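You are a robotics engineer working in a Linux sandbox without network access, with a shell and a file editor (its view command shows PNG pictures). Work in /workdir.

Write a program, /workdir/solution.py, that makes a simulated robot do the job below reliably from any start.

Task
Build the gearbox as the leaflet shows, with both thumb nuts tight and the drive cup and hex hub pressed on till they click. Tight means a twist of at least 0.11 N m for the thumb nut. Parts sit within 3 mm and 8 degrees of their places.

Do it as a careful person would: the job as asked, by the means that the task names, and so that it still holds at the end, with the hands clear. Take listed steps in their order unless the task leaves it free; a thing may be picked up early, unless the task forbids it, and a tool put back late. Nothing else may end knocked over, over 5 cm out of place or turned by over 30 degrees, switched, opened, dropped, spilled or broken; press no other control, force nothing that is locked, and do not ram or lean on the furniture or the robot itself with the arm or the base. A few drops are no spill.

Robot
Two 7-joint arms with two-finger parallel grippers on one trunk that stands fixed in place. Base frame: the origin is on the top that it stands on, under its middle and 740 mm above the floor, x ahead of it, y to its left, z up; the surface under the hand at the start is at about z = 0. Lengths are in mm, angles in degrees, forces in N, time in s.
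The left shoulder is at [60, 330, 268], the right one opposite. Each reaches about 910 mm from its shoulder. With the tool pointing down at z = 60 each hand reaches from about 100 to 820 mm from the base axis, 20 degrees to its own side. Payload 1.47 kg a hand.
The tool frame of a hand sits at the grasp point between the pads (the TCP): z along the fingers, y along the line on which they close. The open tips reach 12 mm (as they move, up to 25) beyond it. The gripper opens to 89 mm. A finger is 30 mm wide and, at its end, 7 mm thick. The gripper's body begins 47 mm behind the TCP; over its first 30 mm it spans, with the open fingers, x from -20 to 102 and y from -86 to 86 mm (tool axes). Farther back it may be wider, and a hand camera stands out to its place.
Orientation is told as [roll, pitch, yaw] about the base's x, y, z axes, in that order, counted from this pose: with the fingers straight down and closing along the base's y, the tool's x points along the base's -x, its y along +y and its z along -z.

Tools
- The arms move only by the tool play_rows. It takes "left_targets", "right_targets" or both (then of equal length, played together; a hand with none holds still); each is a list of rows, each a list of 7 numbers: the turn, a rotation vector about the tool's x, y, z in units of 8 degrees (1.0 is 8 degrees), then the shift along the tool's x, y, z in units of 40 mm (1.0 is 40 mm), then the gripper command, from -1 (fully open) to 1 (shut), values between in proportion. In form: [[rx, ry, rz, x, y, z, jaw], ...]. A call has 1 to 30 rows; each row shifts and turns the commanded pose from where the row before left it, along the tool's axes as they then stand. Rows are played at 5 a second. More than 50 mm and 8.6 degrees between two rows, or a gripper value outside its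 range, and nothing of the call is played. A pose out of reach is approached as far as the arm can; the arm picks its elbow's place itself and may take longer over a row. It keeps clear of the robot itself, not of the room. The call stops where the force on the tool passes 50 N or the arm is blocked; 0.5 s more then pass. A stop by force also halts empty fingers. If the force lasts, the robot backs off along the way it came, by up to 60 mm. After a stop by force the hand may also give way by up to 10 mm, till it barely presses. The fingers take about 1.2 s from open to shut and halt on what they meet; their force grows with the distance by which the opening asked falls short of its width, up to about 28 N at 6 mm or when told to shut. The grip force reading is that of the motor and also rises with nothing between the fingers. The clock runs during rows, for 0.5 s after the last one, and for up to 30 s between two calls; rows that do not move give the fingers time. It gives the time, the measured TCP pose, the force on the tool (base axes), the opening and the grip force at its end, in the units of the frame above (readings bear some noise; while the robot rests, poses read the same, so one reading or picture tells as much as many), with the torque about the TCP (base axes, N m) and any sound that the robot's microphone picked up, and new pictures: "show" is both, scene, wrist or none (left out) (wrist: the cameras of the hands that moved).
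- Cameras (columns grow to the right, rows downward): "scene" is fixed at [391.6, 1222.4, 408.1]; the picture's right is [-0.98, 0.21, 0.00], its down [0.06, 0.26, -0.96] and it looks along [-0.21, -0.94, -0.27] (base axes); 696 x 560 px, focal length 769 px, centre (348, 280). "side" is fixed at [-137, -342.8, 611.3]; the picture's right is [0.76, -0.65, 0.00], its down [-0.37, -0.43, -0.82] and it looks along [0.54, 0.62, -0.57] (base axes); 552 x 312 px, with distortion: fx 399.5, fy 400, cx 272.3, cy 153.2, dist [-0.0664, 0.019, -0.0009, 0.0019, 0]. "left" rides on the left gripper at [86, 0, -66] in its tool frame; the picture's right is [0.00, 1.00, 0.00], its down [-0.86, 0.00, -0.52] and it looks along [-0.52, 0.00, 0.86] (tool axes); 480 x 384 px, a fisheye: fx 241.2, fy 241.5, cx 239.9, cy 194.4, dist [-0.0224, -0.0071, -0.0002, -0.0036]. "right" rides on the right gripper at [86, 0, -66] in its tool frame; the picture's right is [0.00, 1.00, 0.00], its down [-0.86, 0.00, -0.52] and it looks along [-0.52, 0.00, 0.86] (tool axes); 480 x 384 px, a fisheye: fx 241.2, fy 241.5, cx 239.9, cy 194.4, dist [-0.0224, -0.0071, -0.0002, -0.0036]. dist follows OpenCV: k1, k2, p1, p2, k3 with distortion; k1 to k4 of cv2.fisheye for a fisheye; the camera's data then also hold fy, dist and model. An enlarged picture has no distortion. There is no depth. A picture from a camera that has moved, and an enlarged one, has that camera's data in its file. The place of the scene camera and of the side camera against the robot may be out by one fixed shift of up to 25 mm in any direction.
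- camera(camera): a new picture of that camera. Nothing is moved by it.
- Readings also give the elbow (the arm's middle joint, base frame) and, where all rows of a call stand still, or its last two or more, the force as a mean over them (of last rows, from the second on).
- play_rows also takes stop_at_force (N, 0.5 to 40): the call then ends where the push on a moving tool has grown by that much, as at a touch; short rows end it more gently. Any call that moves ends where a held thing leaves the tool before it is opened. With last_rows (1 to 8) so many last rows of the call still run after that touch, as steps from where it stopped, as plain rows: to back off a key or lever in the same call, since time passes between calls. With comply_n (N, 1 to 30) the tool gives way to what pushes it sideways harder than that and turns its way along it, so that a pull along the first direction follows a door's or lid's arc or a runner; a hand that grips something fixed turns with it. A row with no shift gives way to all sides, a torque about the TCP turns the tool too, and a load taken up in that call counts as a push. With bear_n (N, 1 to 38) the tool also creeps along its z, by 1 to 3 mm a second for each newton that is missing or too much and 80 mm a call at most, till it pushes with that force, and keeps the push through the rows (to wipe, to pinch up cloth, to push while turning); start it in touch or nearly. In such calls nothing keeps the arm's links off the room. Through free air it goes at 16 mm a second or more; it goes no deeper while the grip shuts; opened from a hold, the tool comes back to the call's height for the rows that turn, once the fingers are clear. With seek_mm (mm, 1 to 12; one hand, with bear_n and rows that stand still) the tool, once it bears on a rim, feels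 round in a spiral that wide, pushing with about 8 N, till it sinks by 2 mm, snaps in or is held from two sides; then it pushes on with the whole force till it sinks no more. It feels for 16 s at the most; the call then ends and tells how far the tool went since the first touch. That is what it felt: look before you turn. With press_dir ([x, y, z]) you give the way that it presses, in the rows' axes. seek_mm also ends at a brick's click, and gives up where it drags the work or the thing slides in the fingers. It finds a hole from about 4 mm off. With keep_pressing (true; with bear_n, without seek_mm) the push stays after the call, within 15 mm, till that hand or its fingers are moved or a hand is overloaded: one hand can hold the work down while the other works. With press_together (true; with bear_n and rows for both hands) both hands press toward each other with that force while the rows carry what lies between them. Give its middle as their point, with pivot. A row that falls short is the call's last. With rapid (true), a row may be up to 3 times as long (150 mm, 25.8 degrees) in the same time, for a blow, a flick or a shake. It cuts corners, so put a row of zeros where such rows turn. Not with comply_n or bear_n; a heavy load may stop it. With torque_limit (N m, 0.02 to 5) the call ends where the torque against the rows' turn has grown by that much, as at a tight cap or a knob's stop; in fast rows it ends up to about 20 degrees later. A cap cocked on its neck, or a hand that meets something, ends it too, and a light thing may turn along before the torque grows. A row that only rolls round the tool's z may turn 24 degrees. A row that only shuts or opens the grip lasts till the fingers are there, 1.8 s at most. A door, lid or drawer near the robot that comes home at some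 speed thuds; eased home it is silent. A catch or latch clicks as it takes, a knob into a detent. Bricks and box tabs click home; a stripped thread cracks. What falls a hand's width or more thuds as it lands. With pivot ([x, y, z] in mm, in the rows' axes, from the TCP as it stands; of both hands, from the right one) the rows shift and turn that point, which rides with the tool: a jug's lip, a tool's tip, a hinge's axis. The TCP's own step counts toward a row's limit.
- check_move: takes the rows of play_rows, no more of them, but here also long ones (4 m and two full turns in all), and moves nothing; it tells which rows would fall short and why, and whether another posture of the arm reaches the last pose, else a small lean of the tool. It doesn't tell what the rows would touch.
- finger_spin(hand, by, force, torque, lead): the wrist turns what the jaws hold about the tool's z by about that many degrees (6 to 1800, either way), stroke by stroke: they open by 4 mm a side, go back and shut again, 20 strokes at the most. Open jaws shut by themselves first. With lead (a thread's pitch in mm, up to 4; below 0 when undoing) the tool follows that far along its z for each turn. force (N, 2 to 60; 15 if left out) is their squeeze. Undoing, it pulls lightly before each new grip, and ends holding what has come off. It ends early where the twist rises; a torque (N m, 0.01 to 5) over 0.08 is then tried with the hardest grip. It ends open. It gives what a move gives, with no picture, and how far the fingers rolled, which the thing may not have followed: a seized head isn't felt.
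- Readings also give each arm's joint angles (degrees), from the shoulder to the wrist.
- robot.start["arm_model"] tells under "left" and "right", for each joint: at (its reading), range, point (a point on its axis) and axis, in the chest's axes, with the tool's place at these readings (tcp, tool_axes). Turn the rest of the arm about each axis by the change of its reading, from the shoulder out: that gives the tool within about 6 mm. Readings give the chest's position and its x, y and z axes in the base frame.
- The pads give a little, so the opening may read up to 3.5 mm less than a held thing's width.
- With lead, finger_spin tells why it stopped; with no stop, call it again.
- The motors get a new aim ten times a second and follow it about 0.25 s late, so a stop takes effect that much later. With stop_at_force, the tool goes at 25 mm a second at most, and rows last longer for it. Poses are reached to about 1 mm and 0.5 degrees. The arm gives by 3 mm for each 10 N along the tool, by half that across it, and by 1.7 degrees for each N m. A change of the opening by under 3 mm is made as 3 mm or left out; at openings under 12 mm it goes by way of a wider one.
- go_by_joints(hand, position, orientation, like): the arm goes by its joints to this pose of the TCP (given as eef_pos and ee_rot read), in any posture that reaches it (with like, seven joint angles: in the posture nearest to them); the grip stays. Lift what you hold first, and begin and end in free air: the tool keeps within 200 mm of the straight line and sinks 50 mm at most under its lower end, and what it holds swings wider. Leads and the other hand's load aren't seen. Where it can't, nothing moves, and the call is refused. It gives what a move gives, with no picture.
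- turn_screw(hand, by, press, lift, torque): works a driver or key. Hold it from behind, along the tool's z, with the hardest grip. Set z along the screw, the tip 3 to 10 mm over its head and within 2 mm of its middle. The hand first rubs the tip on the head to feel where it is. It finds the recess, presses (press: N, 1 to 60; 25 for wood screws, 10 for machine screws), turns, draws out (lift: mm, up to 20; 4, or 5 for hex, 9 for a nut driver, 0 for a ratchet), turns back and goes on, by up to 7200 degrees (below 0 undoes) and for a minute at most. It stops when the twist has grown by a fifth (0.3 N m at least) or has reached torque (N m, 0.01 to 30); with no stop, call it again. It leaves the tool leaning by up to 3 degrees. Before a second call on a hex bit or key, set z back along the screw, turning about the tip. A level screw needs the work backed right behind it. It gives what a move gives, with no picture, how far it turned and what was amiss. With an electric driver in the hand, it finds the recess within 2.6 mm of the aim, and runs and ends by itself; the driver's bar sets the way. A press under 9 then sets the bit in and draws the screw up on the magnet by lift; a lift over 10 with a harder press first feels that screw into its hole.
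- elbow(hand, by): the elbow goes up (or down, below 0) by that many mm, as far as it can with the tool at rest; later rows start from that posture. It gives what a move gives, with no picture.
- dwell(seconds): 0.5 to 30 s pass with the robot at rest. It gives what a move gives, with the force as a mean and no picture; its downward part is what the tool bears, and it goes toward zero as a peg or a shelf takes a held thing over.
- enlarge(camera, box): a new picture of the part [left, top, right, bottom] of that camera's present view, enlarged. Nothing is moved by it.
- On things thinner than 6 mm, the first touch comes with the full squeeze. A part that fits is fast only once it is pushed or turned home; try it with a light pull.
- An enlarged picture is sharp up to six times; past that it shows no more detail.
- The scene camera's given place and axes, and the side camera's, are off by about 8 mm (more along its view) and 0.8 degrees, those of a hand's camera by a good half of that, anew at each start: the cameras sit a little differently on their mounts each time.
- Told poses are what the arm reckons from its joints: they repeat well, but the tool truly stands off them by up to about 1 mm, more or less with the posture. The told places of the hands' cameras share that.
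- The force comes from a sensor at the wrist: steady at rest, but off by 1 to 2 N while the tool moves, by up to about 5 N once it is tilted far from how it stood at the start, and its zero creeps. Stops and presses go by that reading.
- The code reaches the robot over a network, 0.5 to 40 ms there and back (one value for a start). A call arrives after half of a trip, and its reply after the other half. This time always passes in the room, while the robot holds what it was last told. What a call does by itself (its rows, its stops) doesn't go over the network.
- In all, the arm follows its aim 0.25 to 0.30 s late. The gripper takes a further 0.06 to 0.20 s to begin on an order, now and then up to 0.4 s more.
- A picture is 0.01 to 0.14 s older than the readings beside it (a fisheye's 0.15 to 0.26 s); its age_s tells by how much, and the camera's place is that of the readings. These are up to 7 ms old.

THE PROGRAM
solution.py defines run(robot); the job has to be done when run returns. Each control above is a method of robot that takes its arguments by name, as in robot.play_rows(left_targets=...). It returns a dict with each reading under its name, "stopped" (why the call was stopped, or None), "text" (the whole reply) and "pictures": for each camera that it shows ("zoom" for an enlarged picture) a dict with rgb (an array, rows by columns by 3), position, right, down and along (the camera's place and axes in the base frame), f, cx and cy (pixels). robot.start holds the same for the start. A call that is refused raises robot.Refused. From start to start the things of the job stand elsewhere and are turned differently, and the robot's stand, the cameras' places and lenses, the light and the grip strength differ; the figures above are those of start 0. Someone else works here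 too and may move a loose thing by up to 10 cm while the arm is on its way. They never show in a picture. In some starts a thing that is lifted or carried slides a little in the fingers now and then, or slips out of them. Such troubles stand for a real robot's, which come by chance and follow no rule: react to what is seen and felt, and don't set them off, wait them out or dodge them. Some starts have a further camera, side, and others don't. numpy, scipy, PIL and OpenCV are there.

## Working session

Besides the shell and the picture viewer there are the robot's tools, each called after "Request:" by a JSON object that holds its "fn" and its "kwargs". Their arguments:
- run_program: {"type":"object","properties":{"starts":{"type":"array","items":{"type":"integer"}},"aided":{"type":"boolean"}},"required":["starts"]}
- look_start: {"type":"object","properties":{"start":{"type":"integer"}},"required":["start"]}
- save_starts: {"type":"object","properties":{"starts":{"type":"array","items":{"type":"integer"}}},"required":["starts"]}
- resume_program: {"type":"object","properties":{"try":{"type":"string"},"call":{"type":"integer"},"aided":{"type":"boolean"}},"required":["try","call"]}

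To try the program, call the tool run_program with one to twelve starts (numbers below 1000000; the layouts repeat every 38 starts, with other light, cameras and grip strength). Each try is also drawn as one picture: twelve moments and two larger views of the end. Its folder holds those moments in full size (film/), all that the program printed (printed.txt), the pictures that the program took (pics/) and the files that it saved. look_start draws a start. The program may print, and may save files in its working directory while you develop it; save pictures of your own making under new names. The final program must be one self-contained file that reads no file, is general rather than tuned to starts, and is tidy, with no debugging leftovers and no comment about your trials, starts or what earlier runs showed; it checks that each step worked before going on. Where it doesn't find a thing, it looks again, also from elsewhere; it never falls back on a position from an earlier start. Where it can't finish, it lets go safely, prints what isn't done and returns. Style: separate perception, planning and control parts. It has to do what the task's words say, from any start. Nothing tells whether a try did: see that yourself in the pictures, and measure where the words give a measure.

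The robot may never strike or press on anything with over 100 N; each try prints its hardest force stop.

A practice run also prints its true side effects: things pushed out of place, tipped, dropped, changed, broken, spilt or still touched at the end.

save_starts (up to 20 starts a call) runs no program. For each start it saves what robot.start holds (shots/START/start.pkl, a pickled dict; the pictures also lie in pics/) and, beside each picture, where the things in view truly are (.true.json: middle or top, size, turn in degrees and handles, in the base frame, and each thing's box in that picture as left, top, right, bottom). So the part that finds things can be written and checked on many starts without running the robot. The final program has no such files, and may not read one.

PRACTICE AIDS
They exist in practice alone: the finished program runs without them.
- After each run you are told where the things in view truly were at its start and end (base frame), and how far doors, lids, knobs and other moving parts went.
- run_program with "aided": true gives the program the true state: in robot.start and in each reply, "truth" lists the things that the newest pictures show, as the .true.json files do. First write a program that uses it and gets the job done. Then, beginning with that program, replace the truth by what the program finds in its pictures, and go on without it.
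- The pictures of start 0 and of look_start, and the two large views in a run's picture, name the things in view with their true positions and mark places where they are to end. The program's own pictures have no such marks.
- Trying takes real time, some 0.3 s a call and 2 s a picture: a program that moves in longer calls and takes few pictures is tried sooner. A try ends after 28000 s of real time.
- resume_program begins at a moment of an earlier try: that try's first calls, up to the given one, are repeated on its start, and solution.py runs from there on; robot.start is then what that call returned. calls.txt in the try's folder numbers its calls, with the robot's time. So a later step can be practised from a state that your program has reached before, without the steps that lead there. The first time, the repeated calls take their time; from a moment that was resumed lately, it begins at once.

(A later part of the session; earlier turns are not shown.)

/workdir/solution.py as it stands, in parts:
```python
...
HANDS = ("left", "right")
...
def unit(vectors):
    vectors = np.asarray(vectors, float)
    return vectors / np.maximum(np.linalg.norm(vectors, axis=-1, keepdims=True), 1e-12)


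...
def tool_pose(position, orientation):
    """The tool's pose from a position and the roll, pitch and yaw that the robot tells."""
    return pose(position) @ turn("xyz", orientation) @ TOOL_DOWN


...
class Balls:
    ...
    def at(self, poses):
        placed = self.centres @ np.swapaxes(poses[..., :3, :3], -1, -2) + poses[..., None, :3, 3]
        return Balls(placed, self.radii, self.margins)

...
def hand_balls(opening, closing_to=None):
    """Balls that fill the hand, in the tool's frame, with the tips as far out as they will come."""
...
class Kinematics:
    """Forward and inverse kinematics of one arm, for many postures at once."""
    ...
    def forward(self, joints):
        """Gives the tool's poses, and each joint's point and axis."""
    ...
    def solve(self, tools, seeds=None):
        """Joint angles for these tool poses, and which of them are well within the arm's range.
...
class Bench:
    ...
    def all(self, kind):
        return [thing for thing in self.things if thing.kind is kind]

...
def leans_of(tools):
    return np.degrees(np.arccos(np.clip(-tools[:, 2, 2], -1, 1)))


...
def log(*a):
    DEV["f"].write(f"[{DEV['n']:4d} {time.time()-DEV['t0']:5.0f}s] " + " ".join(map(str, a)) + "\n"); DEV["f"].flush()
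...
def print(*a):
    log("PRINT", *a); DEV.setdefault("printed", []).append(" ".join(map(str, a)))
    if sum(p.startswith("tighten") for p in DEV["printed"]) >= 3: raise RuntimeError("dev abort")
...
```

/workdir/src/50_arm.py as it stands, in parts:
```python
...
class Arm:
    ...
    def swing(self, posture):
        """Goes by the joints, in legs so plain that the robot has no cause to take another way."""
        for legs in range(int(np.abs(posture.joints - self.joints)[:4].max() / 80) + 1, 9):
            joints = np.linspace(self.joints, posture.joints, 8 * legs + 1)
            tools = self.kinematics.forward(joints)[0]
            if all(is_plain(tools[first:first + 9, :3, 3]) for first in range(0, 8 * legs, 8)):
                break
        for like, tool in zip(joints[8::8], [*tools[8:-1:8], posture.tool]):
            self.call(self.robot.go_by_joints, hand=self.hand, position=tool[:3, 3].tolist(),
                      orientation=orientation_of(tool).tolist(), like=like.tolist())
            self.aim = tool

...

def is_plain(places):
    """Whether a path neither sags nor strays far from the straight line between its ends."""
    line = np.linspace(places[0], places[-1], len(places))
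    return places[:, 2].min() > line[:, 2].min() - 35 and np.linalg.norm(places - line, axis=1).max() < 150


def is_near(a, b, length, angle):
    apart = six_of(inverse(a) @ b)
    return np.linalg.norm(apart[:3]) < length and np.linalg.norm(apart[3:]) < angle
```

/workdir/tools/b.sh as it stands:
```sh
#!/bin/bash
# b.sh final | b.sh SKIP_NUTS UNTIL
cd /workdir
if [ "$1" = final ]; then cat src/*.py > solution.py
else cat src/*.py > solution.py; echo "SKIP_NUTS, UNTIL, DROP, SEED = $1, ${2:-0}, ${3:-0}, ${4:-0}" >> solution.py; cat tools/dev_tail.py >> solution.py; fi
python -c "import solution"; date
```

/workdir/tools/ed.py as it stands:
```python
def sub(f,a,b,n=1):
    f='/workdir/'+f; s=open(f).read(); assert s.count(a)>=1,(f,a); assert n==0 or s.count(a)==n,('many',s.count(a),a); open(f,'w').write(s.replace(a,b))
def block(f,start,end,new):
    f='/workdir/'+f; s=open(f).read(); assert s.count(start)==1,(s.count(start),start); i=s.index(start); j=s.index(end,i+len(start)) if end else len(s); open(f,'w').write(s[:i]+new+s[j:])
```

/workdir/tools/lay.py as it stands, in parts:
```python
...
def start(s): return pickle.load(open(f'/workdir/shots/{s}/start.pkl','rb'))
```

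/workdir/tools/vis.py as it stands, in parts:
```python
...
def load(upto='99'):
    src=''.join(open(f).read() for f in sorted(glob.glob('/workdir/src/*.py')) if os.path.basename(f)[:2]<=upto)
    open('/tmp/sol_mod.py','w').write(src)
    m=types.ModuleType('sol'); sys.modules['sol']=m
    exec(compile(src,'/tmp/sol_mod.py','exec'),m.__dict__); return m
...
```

```bash
cd /workdir && sed -n 260,604p src/40_plan.py
```

```text
    def lookout(self, hands, target, reach, earlier=()):
        """A hand and a posture from which its camera sees the target, unlike the earlier eyes."""
        options = []
        for hand in hands:
            arm, obstacles = self.arms[hand], self.obstacles(hand)
            yaws, leans = np.array(list(itertools.product(range(0, 360, 20), (0, -20, 18)))).T
            back = pose(-apply(arm.mount, (0, 0, reach)))
            tools = np.array([pose(target) @ leaning(yaw, lean) @ back for yaw, lean in zip(yaws, leans)])
            joints, costs = self.postures(hand, tools, arm.balls(), obstacles)
            screens = self.bench.furniture() + [each.kinematics.stand for each in self.arms.values()] + obstacles[-1:]
            for k in np.flatnonzero(np.isfinite(costs)):
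                eye = (tools[k] @ arm.mount)[:3, 3]
                novelty = min([angle_between(eye - target, other - target) for other in earlier] + [50])
                cost = costs[k] + abs(leans[k]) / 30 + effort(arm.joints, joints[k]) - novelty / 10
                if not in_the_way(screens, eye, target[None])[0]:
                    options.append((cost, hand, Posture(tools[k], joints[k])))
        for _, hand, posture in sorted(options, key=lambda option: option[0])[:6]:
            if self.route(hand, posture, self.obstacles(hand)):
                return hand, posture
        return None, None

    def vantage(self, stop, aside=0.0):
        """A posture near the one above a stop, from which the camera sees the place past the load."""
        above = stop.above.tool
        back = pose(above[:3, 2] * (1, 1, 0) * LIFT / above[2, 2] * (above[2, 0] < -0.3))
        tools = np.array([back @ above @ shift(0, side) for side in (aside, -aside)])
        joints, cost = self.postures(stop.hand, tools, self.arms[stop.hand].balls(), self.obstacles(stop.hand),
                                     [stop.above.joints] * 2)
        best = cost.argmin()
        return Posture(tools[best], joints[best]) if np.isfinite(cost[best]) else stop.above

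    # ---- taking and leaving parts ----

    def stops(self, hand, tools, width, opening, obstacles, straight=LIFT):
        """Those of these tool poses that the hand can come down to, from this height straight down."""
        balls = hand_balls(opening, width)
        tools = tools[leans_of(tools) <= MOST_TILT + 3]
        for lift in (0, min(straight, 7), 12, 20, 32, 50):
            if len(tools):
                tools = tools[leeway(balls.at(lifted(tools, lift, straight)), obstacles).min(axis=0) >= 1]
        if not len(tools):
            return []
        raised = lifted(tools, LIFT, straight)
        joints, cost = self.postures(hand, tools, balls, obstacles)
        above, cost_above = self.postures(hand, raised, balls, obstacles, joints)
        cost += 0.3 * cost_above + lean_cost(leans_of(tools)) + 2 * np.maximum(-tools[:, 2, 0] - 0.5, 0)
        smooth = (np.abs(above - joints) < (70, 40, 70, 40, 40, 40, 40)).all(axis=1)
        return [Stop(hand, Posture(tools[k], joints[k]), Posture(raised[k], above[k]), opening, cost[k], straight)
                for k in np.flatnonzero(np.isfinite(cost) & smooth)]

    def takes(self, hand, thing, hold):
        """The stops at which the hand gets this hold, with nothing else between its fingers."""
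        tools, obstacles = turns_of(thing.kind, thing.pose, 1) @ hold.tool, self.obstacles(hand)
        tools = tools[leeway(hand_balls(hold.width).at(tools), self.bench.loose(thing)).min(axis=0) >= 0.5]
        for straight, (rank, play) in itertools.product(self.straights(thing), enumerate((12, 7))):
            if stops := self.stops(hand, tools, hold.width, hold.width + play, obstacles, straight):
                return [replace(stop, cost=stop.cost + 0.5 * rank) for stop in stops]
        return []

    def straights(self, thing):
        """How far to go straight up from a thing. Beside an arm's stand, just enough to lift it off its rack."""
        heart = self.bench.heart(thing)
        if min(arm.kinematics.guard.gap(heart[None], np.inf)[0] for arm in self.arms.values()) > 70:
            return [LIFT]
        return [LIFT, max([0.0] + [RACK_DEPTHS[rack.kind] for rack in self.bench.near(thing, RACK_DEPTHS)])]

    def leaves(self, hand, hold, goals, *without):
        return self.stops(hand, goals @ hold.tool, hold.width, max(hold.width + 7, 16), self.obstacles(hand, *without))

    def nearest(self, stops):
        """The best of these stops, counting the way there."""
        return min(stops, default=None,
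                   key=lambda stop: stop.cost + effort(self.arms[stop.hand].joints, stop.above.joints))

    def transfer(self, thing, goals, hands):
        """The best way to take a thing such that the same hand can leave it at one of these poses."""
        options, enough = [], np.inf
        for least, hold in ranked_holds(self.bench.model(thing.kind), turns_of(thing.kind, thing.pose), goals):
            if least > enough:
                break
            for hand in hands:
                takes = self.takes(hand, thing, hold)
                leaves = self.leaves(hand, hold, goals, thing) if takes else []
                for take in takes if leaves else ():
                    onward = min(leave.cost + effort(take.above.joints, leave.above.joints) for leave in leaves)
                    cost = hold.cost + take.cost + effort(self.arms[hand].joints, take.above.joints) + onward
                    options.append(Transfer(thing, hold, take, cost))
                    enough = min(enough, max(least + 0.3, cost - 3.0))
        return cheapest(options)

    def way_to(self, goals, things, hands):
        """How to take one of these things toward these poses, in one go or by way of a rest, if at all."""
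        base = self.bench.base.pose[:3, 3]
        things = sorted(things, key=lambda thing: distance(thing.pose[:3, 3], base))
        transfers = itertools.chain(
            (self.transfer(thing, goals, hands) for thing in things),
            (self.transfer(thing, rests, hands) for thing in things
             for rests in self.stages(self.bench.model(thing.kind), goals, thing)))
        return next(filter(None, transfers), None)

    def shove(self, thing):
        """A stop beside a thing, and the push from there that slides it into the open, if there is one."""
        kind, around = self.bench.model(thing.kind), self.fixtures() + self.bench.loose(thing)
        body = Balls(apply(thing.pose, kind.flesh[::len(kind.flesh) // 300 + 1]), 0.0, 1.0)
        slides = []
        for way, length in itertools.product(np.c_[polygon(18, 1.0), np.zeros(18)], (30, 55, 85)):
            rooms = leeway(body.at(slid(way, length)), around, 40)[1:].min(axis=0)
            if rooms.min() > min(rooms[0], 2) - 2 and rooms[-1] > rooms[0] + 4:
                slides.append((length / 8 - min(rooms[-1], 35), way, length))
        for (_, way, length), hand in itertools.product(sorted(slides, key=lambda slide: slide[0]), self.hands):
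            for stop in sorted(self.behind(hand, thing, way), key=lambda stop: stop.cost):
                tools = slid(way, length + 6) @ stop.at.tool
                tools = np.vstack([tools, slid(UP, LIFT)[::4] @ pose(-6 * way) @ tools[-1]])
                _, costs = self.postures(hand, tools, hand_balls(0), self.obstacles(hand, thing),
                                         [stop.at.joints] * len(tools))
                if np.isfinite(costs).all():
                    return stop, pose((length + 6) * way)
        return None, None

    def behind(self, hand, thing, way):
        """The stops from which shut fingers can push a thing this way."""
        kind, tools = self.bench.model(thing.kind), []
        low = np.r_[self.bench.heart(thing)[:2], apply(thing.pose, kind.flesh)[:, 2].min() + 8]
        for yaw, tilt, side in itertools.product(range(0, 360, 90), range(-60, 61, 30), (0, -7, 7)):
            centred = pose(low + side * np.cross(UP, way)) @ pad_pose(0, tilt, 12 * np.sign(tilt), heading(way) + yaw)
            backed = slid(-way, kind.shape.size + 45) @ centred
            clear = leeway(hand_balls(0).at(backed), [Obstacle(kind.plain, thing.pose, 3.0)])[1] >= 1
            tools += list(backed[clear][:1])
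        return [stop for straight in (LIFT, 0.0)
                for stop in self.stops(hand, np.array(tools).reshape(-1, 4, 4), 0, 0, self.obstacles(hand), straight)]

    def way_down(self, hand, load, goals):
        """Where to set a load down on its way to these poses."""
        stages = self.stages(load.model, goals)
        if load.kind is BASE:
            stages = itertools.chain([goals], stages)
        if stop := next(filter(None, (self.nearest(self.leaves(hand, load.hold, rests)) for rests in stages)), None):
            return stop
        raise Failed(f"there is no room to set the {load.kind.name} down")

    def stages(self, kind, goals, thing=None):
        """Sets of poses in which to set a part down on its way to the goals; the better sets come first."""
        tilts = sorted(tilt for tilt in kind.rests if not thing or tilt < tilt_of(thing.pose) + 30)
        rests = [self.rests(kind, tilt, thing) for tilt in tilts]
        for poses in itertools.chain((self.handy(kind, each, goals, thing) for each in rests), rests):
            yield from (shift(z=drop) @ poses for drop in DROPS if len(poses))

    def handy(self, kind, rests, goals, thing):
        """Those of these resting poses from which one grip brings a part to one of the goals."""
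        poses = []
        for (_, hold), hand in itertools.product(ranked_holds(kind, rests, goals), self.hands):
            if len(poses) < 12 and self.leaves(hand, hold, goals, thing):
                stops = self.stops(hand, rests @ hold.tool, hold.width, hold.width + 12, self.obstacles(hand, thing))
                poses += [turns_of(kind, stop.at.tool @ inverse(hold.tool))
                          for stop in sorted(stops, key=lambda stop: stop.cost)[:6]]
        return np.vstack(poses + [NO_POSES])

    def pressing(self, seat):
        """The stop at which shut fingertips stand on a cap that is pressed home."""
        top = self.bench.base.pose @ seat.pose(CAP_PRESSED + seat.kind.shape.hull[:, 2].max())
        tools = pose(top[:3, 3]) @ SPINS @ leaning(0) @ shift(z=-tip_reach(0))
        stop = self.nearest([stop for hand in HANDS
                             for stop in self.stops(hand, tools, 0, 0, self.obstacles(hand, self.bench.base))])
        if not stop:
            raise Failed(f"neither hand can press on the {seat.name}")
        return stop

    def seat_goals(self, seat):
        return turns_of(seat.kind, self.bench.base.pose @ seat.pose(seat.release))

    def can_fit(self, seat, base):
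        """Whether a hand has room to put a part in this seat while the base has this pose."""
        goals = turns_of(seat.kind, base @ seat.pose(seat.release))
        return any(self.leaves(hand, hold, goals, self.bench.base, *self.bench.all(seat.kind))
                   for _, hold in ranked_holds(seat.kind, goals, goals) for hand in HANDS)

    def free_spots(self, without=None):
        """Points of the bench that both hands reach, and how much room there is round each."""
        spots = np.array([(x, y, 0.0) for x in range(160, 480, 20) for y in range(-300, 301, 20)])
        away = cdist([arm.kinematics.shoulder[:2] for arm in self.arms.values()], spots[:, :2])
        spots = spots[(away.min(axis=0) > 250) & (away.max(axis=0) < 660)]
        around = self.fixtures() + self.bench.loose(without)
        return spots, np.min([each.gap(spots + 5 * UP, np.inf) for each in around], axis=0)

    def rests(self, kind, tilt, without=None):
        """Poses at a few roomy spots in which a part can be set down at this tilt."""
        spots, room = self.free_spots(without)
        worth = np.minimum(room, kind.shape.size + 70) - np.abs(spots[:, 1]) / 10
        worth[room < kind.shape.size + 8] = -np.inf
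        goals = []
        for _ in range(3):
            spot = spots[worth.argmax()]
            if np.isfinite(worth.max()):
                yaws = range(0, 360, 30) if tilt % 180 or not kind.round else (0,)
                goals += [turns_of(kind, kind.resting(tilt, yaw, spot)) for yaw in yaws]
            worth[np.linalg.norm(spots - spot, axis=1) < 70] = -np.inf
        return np.vstack(goals + [NO_POSES])

    # ---- the thumb nuts ----

    def tightening(self, seat, base, built):
        """How to hold the gearbox at this pose by its other end, and turn the nut of this seat."""
        far = next(other for other in NUTS if other is not seat)
        height, width = (NUT_SEATED + 9, 17.3) if far in built else (NUT_SEATED + 6, 4.9)
        grips = np.array([base @ far.pose(height) @ spin @ pad_pose(width, tilt, -12)
                          for spin in SPINS for tilt in (-60, -50, -35)])
        shut = Stack([(BASE.shape, np.zeros(3), True)]
                     + [(other.kind.plain, other.pose()[:3, 3], True) for other in GEARS + [LID]])
        room = self.fixtures() + self.bench.loose(self.bench.base)
        options = []
        for spinner in HANDS:
            circle = self.circle(spinner, pose((base @ seat.pose(NUT_GRIP_HEIGHT))[:3, 3]), room)
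            if circle:
                holders = self.stops(other_hand(spinner), grips, width, width + 14, room + [Obstacle(shut, base)])
                for holder in sorted(holders, key=lambda stop: stop.cost)[:24]:
                    options += self.free_arc(circle, holder, width)
        for option in sorted(options, key=lambda option: option.cost)[:12]:
            hand, around = option.spinner.hand, room + [Obstacle(shut, base), self.body_at(option.holder)]
            if self.route(hand, option.spinner.above, around, self.parking(hand)):
                return option
        return None

    def body_at(self, stop):
        return self.arms[stop.hand].kinematics.body(stop.at.joints, stop.at.tool, stop.opening)

    def circle(self, hand, centre, obstacles):
        """The stops round a nut, in the order of tightening, over the range of the last joint."""
        tools = np.array([centre @ pad_pose(NUT_OPENING, 0, 0, yaw) for yaw in range(0, 360, 12)])
        stops = self.stops(hand, tools, NUT_OPENING, NUT_OPENING, obstacles)
        return sorted((stop for stop in stops if abs(stop.at.joints[6]) < 160),
                      key=lambda stop: stop.at.joints[6] * self.arms[hand].kinematics.sense)

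    def free_arc(self, circle, holder, width):
        """The longest run of stops in the circle that keeps clear of the holding arm, if any will do."""
        hand, other = circle[0].hand, [self.body_at(holder)]
        free = np.ones(len(circle), bool)
        for postures in zip(*((stop.at, stop.above) for stop in circle)):
            balls = hand_balls(NUT_OPENING).at(np.array([posture.tool for posture in postures]))
            joints = np.array([posture.joints for posture in postures])
            free &= np.vstack([leeway(balls, other), self.arm_leeway(hand, joints, balls, other)]).min(axis=0) >= 1
        wrists = np.array([stop.at.joints[6] for stop in circle])[free]
        runs = np.split(np.flatnonzero(free), np.flatnonzero(np.abs(np.diff(wrists)) > 13) + 1)
        run = max(runs, key=len)
        run = run[max(0, len(run) - 23) // 2:][:23]
        if len(run) < 10:
            return []
        first = circle[run[0]]
        return [Tightening(holder, width, first, 12.0 * (len(run) - 1), holder.cost + first.cost + 60 / len(run))]

    # ---- the base's place ----

    def suits(self, base, spare=0.0):
        """Whether the rest of the work can be done with the base at this pose, even if it stands off by spare."""
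        offs = polygon(4, spare) if spare else [(0, 0)]
        seats = [seat for seat in SEATS if seat not in self.bench.built]
        return (all(self.can_fit(seat, shift(*off) @ base) for off in offs for seat in seats)
                and all(self.tightening(seat, base, NUTS[:k]) for k, seat in enumerate(NUTS)))

    def better_places(self):
        """A few free poses for the base that suit the rest of the work."""
        spots, _ = self.free_spots()
        poses = np.array([pose(spot) @ spin for spot in spots for spin in SPINS[:12:2]])
        inner = Balls(np.array([(x, 0, 5.0) for x, _ in LOBES]), np.array(LOBES)[:, 1], None).at(poses)
        room = np.min([(each.gap(inner.centres, 90) - inner.radii).min(axis=1)
                       for each in self.fixtures() + self.bench.loose(self.bench.base)], axis=0)
        worth = np.minimum(room, 35) - np.abs(poses[:, 1, 3]) / 8 - np.abs(poses[:, 0, 3] - 300) / 10
        roomy = (poses[k] for k in np.argsort(-worth)[:120] if room[k] > 12)
        places = list(itertools.islice((place for place in roomy if self.suits(place, 5)), 3))
        if not places:
            raise Failed("there is no free place for the base that both hands reach")
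        return np.array(places + [place @ SPINS[12] for place in places])

    # ---- routes ----

    def route(self, hand, goal, obstacles=None, start=None):
        """Postures through which the arm can swing to the goal with what it holds, if there are any.

        From a given start, only the plain routes are tried.
        """
        arm, plain = self.arms[hand], start is not None
        start = start or Posture(arm.tool, arm.joints)
        obstacles = obstacles or self.fixtures() + self.bench.loose() + [self.arms[other_hand(hand)].body()]
        ends = self.route_leeway(hand, np.array([start.joints, goal.joints]), obstacles).min(axis=1)
        ends = np.where(ends > 1, 0.7 * ends, 1.3 * np.minimum(ends, 0) - 1)

        @cache
        def room(a, b):
            least = self.route_leeway(hand, between(a.joints, b.joints), obstacles).min(axis=1)
            return least[least < ends].min(initial=np.inf)

        first, last = self.raised(hand, start), self.raised(hand, goal)
        middles = self.waypoints(hand, start.joints, goal.joints)
        routes = ([[]] + [[via] for via in first + last] + [list(vias) for vias in zip(first, last)]
                  + [[via] for via in middles] + [[a, via, b] for a, b in zip(first, last) for via in middles])
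        detours = ([a, via, b] for via in self.detours(hand, start.joints, goal.joints, obstacles)
                   for a, b in ((start, goal), (first[0], last[0])))
        for wanted, tried in ((3, routes[:10]), (1, routes[:10] if plain else itertools.chain(routes, detours))):
            for vias in tried:
                if all(room(a, b) >= wanted for a, b in itertools.pairwise([start, *vias, goal])):
                    return [via for via in vias if via is not start and via is not goal] + [goal]
        return None

    def route_leeway(self, hand, joints, obstacles):
        arm = self.arms[hand]
        balls = arm.balls().at(arm.kinematics.forward(joints)[0])
        balls = Balls(balls.centres, balls.radii, np.maximum(balls.margins, 3))
        return np.vstack([leeway(balls, obstacles), self.arm_leeway(hand, joints, balls, obstacles)])

    def raised(self, hand, posture):
        """Postures higher up than this one, the higher ones also nearer to the middle of the reach."""
        kinematics = self.arms[hand].kinematics
        outward = (posture.tool[:3, 3] - kinematics.shoulder) * (1, 1, 0)
        back = unit(outward) * np.clip(400 - np.linalg.norm(outward), -80, 80)
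        tools = np.array([pose(share * back + lift * UP) @ posture.tool
                          for share, lift in ((0, 50), (0.5, 110), (1, 200))])
        joints, solved = kinematics.solve(tools, [posture.joints] * len(tools))
        return [Posture(tools[k], joints[k]) if solved[k] else posture for k in range(len(tools))]

    def waypoints(self, hand, start, goal):
        """Upright postures over the bench through which to go round things."""
        kinematics = self.arms[hand].kinematics
        tools = np.array([upright_tool(kinematics.shoulder, bearing, radius, height)
                          for radius, height in ((400, 200), (330, 330))
                          for bearing in ((start[0] + goal[0]) / 2 * kinematics.sense, 0)])
        upright, _ = kinematics.solve(tools)
        joints = np.vstack([np.c_[upright[:, :6], np.full(len(upright), roll)] for roll in (goal[6], start[6], 0)])
        return [Posture(*each) for each in zip(kinematics.forward(joints)[0], joints)]

    def detours(self, hand, start, goal, obstacles):
        """Roomy postures scattered round the way from one posture to another."""
        kinematics, random = self.arms[hand].kinematics, np.random.default_rng(0)
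        joints = start + random.random((400, 1)) * (goal - start)
        joints += random.normal(size=(400, 7)) * (25, 15, 5, 15, 5, 15, 60)
        joints = joints[kinematics.slack(joints) > 0]
        joints = joints[self.route_leeway(hand, joints, obstacles).min(axis=0) > 3][:50]
        yield from (Posture(*each) for each in zip(kinematics.forward(joints)[0], joints))


def between(start, goal):
    """Joint angles at close steps from one posture to another."""
    steps = np.abs((goal - start) / (1.5, 1.5, 1.5, 1.5, 3, 3, 6)).max()
    return np.linspace(start, goal, int(steps) + 2)
```

```bash
cd /workdir && ls runs/040_start156 && sed -n '405,418p' runs/040_start156/calls.txt | cut -c1-300; grep -n "go_by" runs/040_start156/log.txt | sed -n '1,3p' | cut -c1-200
```

```text
calls.txt
film
film.png
log.txt
ov
pics
pk
printed.txt
solution.py
405 613.9 s play_rows
406 615.5 s play_rows
407 618.2 s go_by_joints
408 619.2 s dwell
409 619.3 s enlarge
410 623.9 s play_rows
411 625.3 s play_rows
412 627.0 s play_rows
413 631.4 s go_by_joints
414 632.4 s dwell
415 636.0 s play_rows
416 637.6 s play_rows
417 638.5 s play_rows
418 640.3 s play_rows
3:[   4     6s]     go_by l   [400.  289.8 370.1] [  0.2   0.1 180. ] w 88.8 F [-0.2  0.   0. ] Tz 0.0 2s  
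5:[   7    10s]     go_by r   [ 399.9 -290.1  370.2] [  0.   -0.1 179.9] w 88.8 F [ 0.  -0.3  0.4] Tz 0.0 2s  
9:[  14    19s]     go_by r   [ 369.8 -443.5  350.1] [ -0.1   0.2 160.1] w 88.8 F [ 0.1 -0.2  0. ] Tz 0.01 1s  
```

```bash
cd /workdir && cat > tools/refu.py <<'EOF'
import sys, pickle, numpy as np
sys.path.insert(0,'/workdir')
from solution import *
np.set_printoptions(suppress=True, precision=1, linewidth=200)
st = pickle.load(open('shots/4/start.pkl','rb'))
K = Kinematics(st['arm_model']['left'], np.array(st['chest position']))
print(K.low, K.high, K.shoulder)
cases = [(([305.3,118.6,106.9],[0.1,-30,150.7]), [29.0, 21.4, 0.0, 117.1, 68.3, 68.6, -134.5]),
 (([335.2,-61.6,105.],[0.4,-29.8,-15.2]), [77.9, 26.8, 0.0, 114.4, -35.4, 90.5, 155.2]),
 (([306.6,15.9,146.8],[-1.1,-60.1,-29.1]), [54.2, -4.5, 0.0, 148.7, -52.1, 29.0, 99.2]),
 (([400.1,63.3,107.5],[0.1,-29.2,-90.7]), [30.4, 19.8, 0.0, 148.7, -33.8, -50.2, 7.3]),
 (([400.1,63.3,107.5],[0.1,-29.2,-90.7]), [18.8, 22.2, 0.0, 122.5, 52.3, 79.3, -148.3])]
for (p,o), like in cases:
    T = tool_pose(p,o)
    j, ok = K.solve(T[None]); j=j[0]
    print('start', j, ok, 'goal', like)
    J = np.linspace(j, like, 9)
    tools = K.forward(J)[0]
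    b = hand_balls(20).at(tools)
    line = np.linspace(tools[0,:3,3], tools[-1,:3,3], 9)
    print('  z', tools[:,2,3], '\n  dev', np.linalg.norm(tools[:,:3,3]-line,axis=1), '\n  lean', leans_of(tools), '\n  low', (b.centres[...,2]-b.radii).min(axis=1))
EOF
python tools/refu.py
```

```text
Traceback (most recent call last):
  File "/workdir/tools/refu.py", line 7, in <module>
    print(K.low, K.high, K.shoulder)
    ~~~~~^^^^^^^^^^^^^^^^^^^^^^^^^^^
  File "/workdir/solution.py", line 2866, in print
    log("PRINT", *a); DEV.setdefault("printed", []).append(" ".join(map(str, a)))
    ~~~^^^^^^^^^^^^^
  File "/workdir/solution.py", line 2780, in log
    DEV["f"].write(f"[{DEV['n']:4d} {time.time()-DEV['t0']:5.0f}s] " + " ".join(map(str, a)) + "\n"); DEV["f"].flush()
    ~~~^^^^^
KeyError: 'f'
```

```bash
cd /workdir && bash tools/b.sh final && python tools/refu.py
```

```text
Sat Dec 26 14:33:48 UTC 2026
[-165. -106. -165.    0. -165.  -85. -167.] [165. 108. 165. 178. 165. 168. 167.] [ 59.9 330.1 268.1]
start [ 37.8   6.9   0.  129.5   4.5  73.4   6.1] [ True] goal [29.0, 21.4, 0.0, 117.1, 68.3, 68.6, -134.5]
  z [106.9 105.3 106.1 109.  113.9 120.5 128.4 137.2 146.7] 
  dev [ 0.  16.5 28.4 35.7 38.2 35.8 28.7 16.7  0. ] 
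  lean [30.  31.2 33.6 37.  41.  45.5 50.2 55.  59.9] 
  low [ 78.1  73.5  73.4  77.9  82.7  87.7  96.  107.5 121.5]
start [ 58.    5.1   0.  139.2 -58.   23.8 -85.5] [ True] goal [77.9, 26.8, 0.0, 114.4, -35.4, 90.5, 155.2]
  z [105.   96.3  89.6  85.3  83.5  84.3  87.9  94.4 103.7] 
  dev [ 0.  16.2 27.7 34.4 36.4 33.8 26.7 15.4  0. ] 
  lean [29.8 30.3 32.1 34.9 38.7 43.2 48.3 53.8 59.7] 
  low [76.2 65.4 57.3 52.6 52.4 53.  55.2 63.4 78.5]
start [  59.7  -18.1    0.   163.3 -128.3   32.8  -30.5] [ True] goal [54.2, -4.5, 0.0, 148.7, -52.1, 29.0, 99.2]
  z [146.8 142.3 137.2 132.  126.6 121.4 116.5 111.9 107.8] 
  dev [ 0.   6.1 10.4 12.8 13.4 12.4  9.7  5.6  0. ] 
  lean [60.1 57.  53.5 49.7 45.6 41.4 37.  32.5 27.9] 
  low [ 78.9  86.1 102.9 100.   97.2  89.3  83.5  80.3  79. ]
start [ 31.2  -1.    0.  144.7  53.   31.7  75.6] [ True] goal [30.4, 19.8, 0.0, 148.7, -33.8, -50.2, 7.3]
  z [107.5  92.2  88.3  92.5 101.3 112.1 123.5 135.1 147.7] 
  dev [  0.   52.9  91.3 114.  120.4 110.8  86.3  48.6   0. ] 
  lean [29.2 22.  21.3 26.1 33.1 40.3 47.2 53.7 60. ] 
  low [ 78.7  61.3  58.1  61.3  68.6  79.6  92.6 106.8 122.6]
start [ 31.2  -1.    0.  144.7  53.   31.7  75.6] [ True] goal [18.8, 22.2, 0.0, 122.5, 52.3, 79.3, -148.3]
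  z [107.5 101.2  96.7  94.   93.   93.7  96.2 100.2 105.8] 
  dev [ 0.   7.  12.1 15.2 16.3 15.4 12.4  7.2  0. ] 
  lean [29.2 31.1 33.8 37.3 41.2 45.6 50.2 55.1 60.1] 
  low [78.7 70.3 64.2 61.2 62.1 62.4 63.5 69.5 80.7]
```

```bash
cd /workdir && cat > tools/refu2.py <<'EOF'
import sys, pickle, numpy as np, re, glob
sys.path.insert(0,'/workdir')
from solution import *
np.set_printoptions(suppress=True, precision=1, linewidth=200)
st = pickle.load(open('shots/4/start.pkl','rb'))
KK = {h[0]: Kinematics(st['arm_model'][h], np.array(st['chest position'])) for h in HANDS}
rows=[]
for run in sorted(glob.glob('runs/03[89]*')+glob.glob('runs/04*')):
    times=[0.]+[float(l.split()[1]) for l in open(run+'/calls.txt') if l[0].isdigit()]
    last={}; off=0
    for l in open(run+'/log.txt'):
        if 'REFUSED' in l: off+=1; continue
        m=re.match(r'\[ *(\d+) .*?\] +(\w+) ([lr]) .*?\[([^\]]*)\] \[([^\]]*)\] w ([\d.]+).* (\d+)s',l)
        if not m: continue
        n,c,h=int(m[1])-off,m[2],m[3]
        T=tool_pose(np.array(m[4].split(),float),np.array(m[5].split(),float))
        if c=='go_by' and h in last:
            K=KK[h]; j,ok=K.solve(np.array([last[h],T]))
            if ok.all():
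                tools=K.forward(np.linspace(j[0],j[1],17))[0]
                up=tools[:,2,:3]; line=unit(np.linspace(up[0],up[-1],41))
                dev=np.degrees(np.arccos(np.clip((up@line.T).max(axis=1),-1,1))).max()
                rows.append((dev,times[n]-times[n-1],np.abs(j[1]-j[0]).max(),float(m[6]),int(m[7]),run[5:],n))
        last[h]=T
rows.sort(reverse=True)
print(len(rows))
for r in rows[:45]: print("dev %.0f sim %.1f dj %.0f w %.1f real %d %s %d"%r)
a=np.array([r[:5] for r in rows])
for lo,hi in ((0,5),(5,10),(10,15),(15,20),(20,30),(30,90)):
    k=(a[:,0]>=lo)&(a[:,0]<hi)&(a[:,2]>60)
    print(lo,hi,k.sum(),np.percentile((a[k,1]-0.5)/a[k,2]*100,[10,50,90,100]))
EOF
python tools/refu2.py
```

```text
660
dev 51 sim 4.2 dj 179 w 0.0 real 4 038_start140 386
dev 48 sim 5.8 dj 202 w 19.6 real 7 040_start156 519
dev 45 sim 4.5 dj 188 w 19.6 real 6 040_start156 532
dev 45 sim 5.1 dj 196 w 19.6 real 6 040_start156 510
dev 44 sim 4.3 dj 171 w 16.1 real 7 039_start135 351
dev 44 sim 4.4 dj 158 w 15.6 real 11 040_start156 413
dev 43 sim 3.8 dj 154 w 34.7 real 3 038_start117 302
dev 43 sim 4.3 dj 155 w 16.1 real 7 038_start117 424
dev 41 sim 3.7 dj 182 w 0.0 real 3 038_start140 396
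dev 38 sim 3.7 dj 128 w 15.8 real 5 038_start140 343
dev 33 sim 3.5 dj 104 w 19.5 real 4 039_start127 422
dev 30 sim 3.2 dj 105 w 19.5 real 3 038_start117 454
dev 30 sim 3.7 dj 152 w 30.7 real 3 038_start117 279
dev 28 sim 3.3 dj 99 w 19.6 real 4 040_start179 405
dev 26 sim 2.9 dj 95 w 19.5 real 3 039_start135 394
dev 23 sim 4.5 dj 164 w 31.2 real 4 040_start179 399
dev 21 sim 4.8 dj 211 w 31.5 real 4 039_start127 281
dev 19 sim 3.1 dj 119 w 30.9 real 2 039_start127 416
dev 19 sim 4.2 dj 152 w 88.8 real 3 040_start179 22
dev 19 sim 2.9 dj 108 w 31.0 real 3 038_start140 257
dev 19 sim 2.5 dj 91 w 28.1 real 3 040_start156 420
dev 18 sim 2.9 dj 108 w 0.0 real 3 039_start127 435
dev 17 sim 2.2 dj 77 w 0.0 real 2 040_start179 372
dev 14 sim 3.3 dj 131 w 37.6 real 3 040_start156 394
dev 14 sim 2.1 dj 69 w 0.0 real 2 039_start135 406
dev 14 sim 3.4 dj 135 w 69.9 real 4 039_start127 51
dev 14 sim 2.2 dj 71 w 0.0 real 2 038_start140 441
dev 13 sim 6.4 dj 260 w 88.7 real 6 039_start135 56
dev 13 sim 2.1 dj 67 w 0.0 real 2 038_start117 489
dev 13 sim 3.4 dj 135 w 29.4 real 3 039_start135 191
dev 12 sim 2.1 dj 68 w 0.0 real 3 040_start179 417
dev 12 sim 2.6 dj 95 w 22.0 real 4 039_start118 188
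dev 12 sim 2.6 dj 67 w 88.7 real 3 039_start135 59
dev 12 sim 2.6 dj 95 w 34.4 real 4 040_start156 326
dev 12 sim 5.9 dj 198 w 88.8 real 4 040_start179 19
dev 12 sim 2.1 dj 64 w 0.0 real 2 040_start156 489
dev 12 sim 2.2 dj 64 w 24.8 real 2 039_start135 210
dev 12 sim 2.2 dj 66 w 15.9 real 3 039_start127 371
dev 12 sim 2.7 dj 103 w 33.5 real 3 040_start156 288
dev 12 sim 2.2 dj 76 w 0.0 real 2 039_start135 363
dev 11 sim 2.7 dj 98 w 27.2 real 3 040_start156 407
dev 11 sim 4.2 dj 174 w 16.0 real 5 039_start141 136
dev 11 sim 4.3 dj 155 w 88.8 real 4 039_start127 23
dev 11 sim 4.2 dj 176 w 16.0 real 4 039_start141 82
dev 10 sim 2.5 dj 86 w 33.5 real 3 040_start156 307
0 5 264 [ 2.1  2.5  3.6 27.5]
5 10 34 [2.3 2.6 3.7 8.2]
10 15 23 [2.1 2.3 2.6 3.1]
15 20 6 [2.2 2.2 2.3 2.4]
20 30 6 [2.1 2.5 2.7 2.8]
30 90 11 [2.1 2.3 2.6 2.9]
```

```bash
cd /workdir && mkdir -p old/ctx12 && cp -r src old/ctx12/ && python - <<'EOF'
import sys; sys.path.insert(0,'tools')
from ed import *
sub('src/50_arm.py', "is_plain(tools[first:first + 9, :3, 3])", "is_plain(tools[first:first + 9])")
block('src/50_arm.py', 'def is_plain(places):', 'def is_near(a', '''def is_plain(tools):
    """Whether a path neither sags nor strays nor sways far from the straight way between its ends."""
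    line = np.linspace(tools[0], tools[-1], len(tools))
    stray, sway = (np.linalg.norm(off, axis=1).max() for off in ((tools - line)[:, :3, 3], (tools - line)[:, 2, :3]))
    return tools[:, 2, 3].min() > line[:, 2, 3].min() - 35 and stray < 150 and sway < 0.25


''')
EOF
tail -18 src/50_arm.py; bash tools/b.sh final; cat tools/m2.sh; (time bash tools/m2.sh $(seq 0 37)) 2>&1 | cut -c1-200 | tail -50
```

```text
def rolls(angle, step):
    """Equal steps round the tool's own axis that follow a nut's thread."""
    count = int(abs(angle) / step) + 1
    return [np.array([0, 0, NUT_PITCH / 360, 0, 0, 1]) * angle / count] * count


def is_plain(tools):
    """Whether a path neither sags nor strays nor sways far from the straight way between its ends."""
    line = np.linspace(tools[0], tools[-1], len(tools))
    stray, sway = (np.linalg.norm(off, axis=1).max() for off in ((tools - line)[:, :3, 3], (tools - line)[:, 2, :3]))
    return tools[:, 2, 3].min() > line[:, 2, 3].min() - 35 and stray < 150 and sway < 0.25


def is_near(a, b, length, angle):
    apart = six_of(inverse(a) @ b)
    return np.linalg.norm(apart[:3]) < length and np.linalg.norm(apart[3:]) < angle


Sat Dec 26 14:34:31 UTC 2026
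cd /workdir; A=(); B=(); k=0; for n in "$@"; do if ((k++%2)); then A+=($n); else B+=($n); fi; done
(python tools/mock.py ${A[@]} > /tmp/m1.txt 2>&1 & python tools/mock.py ${B[@]} > /tmp/m2.txt 2>&1; wait); cut -c1-260 /tmp/m1.txt /tmp/m2.txt | grep -v "^Not done\|^The gearbox\|!! rows" | uniq
1 20s calls 301 swings 88 gear:l8>30 cove:l15>15 gear:r35 arc216 gear:r50 arc216 cup:r0>REST90 cup:r60>30 hub:r28>60
3 27s calls 325 swings 97 bear:r30>30 bear:l30>30 gear:l15>15 gear:l30>30 gear:r35 arc228 gear:l60 arc264 bear:l30>30 bear:l30>30 bear:l30>30 cup:r45>REST90 cup:r45>45 hub:l28>60
5 23s calls 298 swings 82 base:r0>REST0 gear:r30>30 gear:r35 arc228 gear:l35 arc264 cup:l45>45 hub:r58>30
7 18s calls 266 swings 69 gear:r30>30 nut:r15>15 gear:l35 arc252 nut:r30>30 gear:r60 arc264 cup:l30>60 hub:r28>60
9 13s calls 296 swings 91 nut:r30>30 gear:r50 arc252 gear:l35 arc192 cup:r30>60 hub:r28>60
11 21s calls 290 swings 80 nut:r30>30 gear:r35 arc240 gear:l60 arc264 cup:l0>REST90 cup:l45>45 hub:r28>60
13 35s calls 301 swings 86 base:l30>REST0 bear:l30>30 bear:l30>30 gear:l35 arc240 gear:l35 arc204 cup:r30>60 hub:r58>30
15 10s calls 260 swings 67 gear:l35 arc264 gear:r35 arc204 cup:r30>60 hub:r43>45
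17 30s calls 283 swings 74 bear:l30>30 bear:r30>30 gear:r15>15 gear:r15>15 nut:r30>30 gear:l50 arc264 nut:r15>15 gear:l50 arc264 bear:r30>30 cup:r30>60 hub:r2>REST88 hub:r28>60
19 13s calls 292 swings 86 gear:r30>30 gear:l35 arc192 gear:r35 arc192 cup:r30>60 hub:l28>60
21 17s calls 272 swings 73 gear:r15>15 nut:r30>30 gear:l35 arc156 gear:l60 arc264 cup:r30>60 hub:r43>45
23 36s calls 313 swings 80 base:l0>REST0 bear:l30>30 bear:l30>30 cove:l15>15 gear:l35 arc240 gear:l35 arc240 bear:l30>30 bear:l30>30 bear:l30>30 cup:l0>REST90 cup:l60>30 hub:l43>45
25 23s calls 313 swings 91 bear:l30>30 gear:r50 arc264 gear:l60 arc264 bear:l30>30 bear:l30>30 cup:l0>REST90 cup:l30>60 hub:l43>45
27 47s calls 326 swings 94 base:l0>REST0 gear:r15>15 gear:l35 arc180 nut:r15>15 gear:l35 arc264 cup:l0>REST90 cup:l45>45 hub:r28>60
29 29s calls 322 swings 97 base:l30>REST0 bear:l30>30 gear:r35 arc264 gear:r35 arc156 cup:r60>30 hub:r28>60
31 19s calls 285 swings 79 bear:l30>30 gear:l30>30 gear:r35 arc264 gear:l60 arc264 bear:l30>30 bear:l30>30 cup:l30>60 hub:r58>30
33 22s calls 272 swings 68 bear:l30>30 gear:l15>15 gear:l30>30 gear:r35 arc252 nut:l15>15 gear:l35 arc132 cup:r30>60 hub:r28>60
35 22s calls 302 swings 82 gear:r8>30 gear:l35 arc168 gear:l35 arc264 bear:l30>30 bear:l30>30 bear:l30>30 cup:l0>REST90 cup:l60>30 hub:l43>45
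37 38s calls 351 swings 103 base:r0>REST0 gear:l50 arc264 nut:l15>15 gear:r60 arc264 bear:l30>30 bear:l30>30 bear:l30>30 cup:l0>REST90 cup:l30>60 hub:l2>REST88 hub:l28>60
0 18s calls 278 swings 71 bear:l30>30 bear:l30>30 nut:l15>15 gear:r35 arc216 gear:l35 arc180 bear:l30>30 cup:l45>45 hub:l43>45
2 22s calls 327 swings 97 base:r0>REST0 gear:l35 arc156 nut:r30>30 gear:l35 arc264 cup:l60>30 hub:r28>60
4 25s calls 296 swings 79 gear:r26>0 gear:r30>30 gear:l35 arc156 gear:l35 arc264 bear:l30>30 bear:l30>30 bear:l30>30 cup:l30>REST90 cup:l30>60 hub:l28>60
6 17s calls 278 swings 74 gear:r35 arc180 gear:l35 arc216 cup:r30>60 hub:r30>REST88 hub:l43>45
8 14s calls 287 swings 80 gear:r30>30 gear:r35 arc180 gear:r35 arc144 bear:r30>30 cup:r30>60 hub:r28>60
10 28s calls 308 swings 88 bear:r30>30 bear:l30>30 bear:l30>30 nut:l15>15 gear:r35 arc156 gear:r60 arc264 bear:l30>30 bear:l30>30 bear:l30>30 cup:r30>REST90 cup:r30>60 hub:r28>60
12 40s calls 312 swings 90 base:l0>REST0 gear:r50 arc216 gear:r35 arc216 cup:r30>REST90 cup:r45>45 hub:r28>60
14 26s calls 311 swings 87 gear:r60 arc264 gear:l35 arc204 cup:l0>REST90 cup:l45>45 hub:r2>REST88 hub:r58>30
16 47s calls 319 swings 92 base:l0>REST0 bear:l30>30 bear:l30>30 gear:l15>15 gear:l30>30 gear:l35 arc240 gear:l60 arc252 bear:l30>30 cup:l30>REST90 cup:l45>45 hub:l28>60
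18 77s calls 332 swings 95 base:l0>REST0 bear:l30>30 gear:l30>30 gear:l60 arc228 gear:l35 arc228 cup:l0>REST90 cup:l45>45 hub:l30>REST88 hub:l43>45
20 23s calls 313 swings 85 base:l0>REST0 gear:r15>15 gear:l35 arc264 gear:r50 arc228 cup:l30>60 hub:l45>REST88 hub:r58>30
22 42s calls 313 swings 84 base:l15>REST0 nut:l15>15 gear:l35 arc264 gear:r50 arc228 cup:l45>45 hub:l2>REST88 hub:l43>45
24 20s calls 261 swings 63 bear:l30>30 bear:l30>30 gear:l15>15 gear:l15>15 gear:l35 arc240 gear:r60 arc264 cup:r30>60 hub:l28>60
fit the hex hub: the hex hub was hemmed in
26 34s calls 296 swings 79 gear:r15>15 gear:l50 arc264 gear:r50 arc228 cup:r30>60 hub:r45>REST88 hub:r43>45
28 26s calls 299 swings 83 bear:l30>30 cove:r15>15 gear:r50 arc264 gear:r35 arc264 bear:l30>30 bear:l30>30 cup:l0>REST90 cup:l45>45 hub:r28>60
30 15s calls 288 swings 84 gear:r35 arc144 gear:r60 arc264 bear:l30>30 bear:l30>30 bear:l30>30 cup:r30>60 hub:r43>45
32 18s calls 294 swings 84 bear:l30>30 gear:r35 arc240 nut:l60>60 gear:l35 arc156 bear:l30>30 bear:l30>30 cup:r30>60 hub:r58>30
34 14s calls 261 swings 66 gear:r35 arc180 nut:r15>15 gear:l60 arc120 cup:r30>60 hub:r28>60
36 15s calls 281 swings 81 gear:r30>30 gear:r60 arc168 gear:r35 arc204 cup:r30>60 hub:r28>60

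real	8m41.396s
user	16m15.471s
sys	0m1.580s
```

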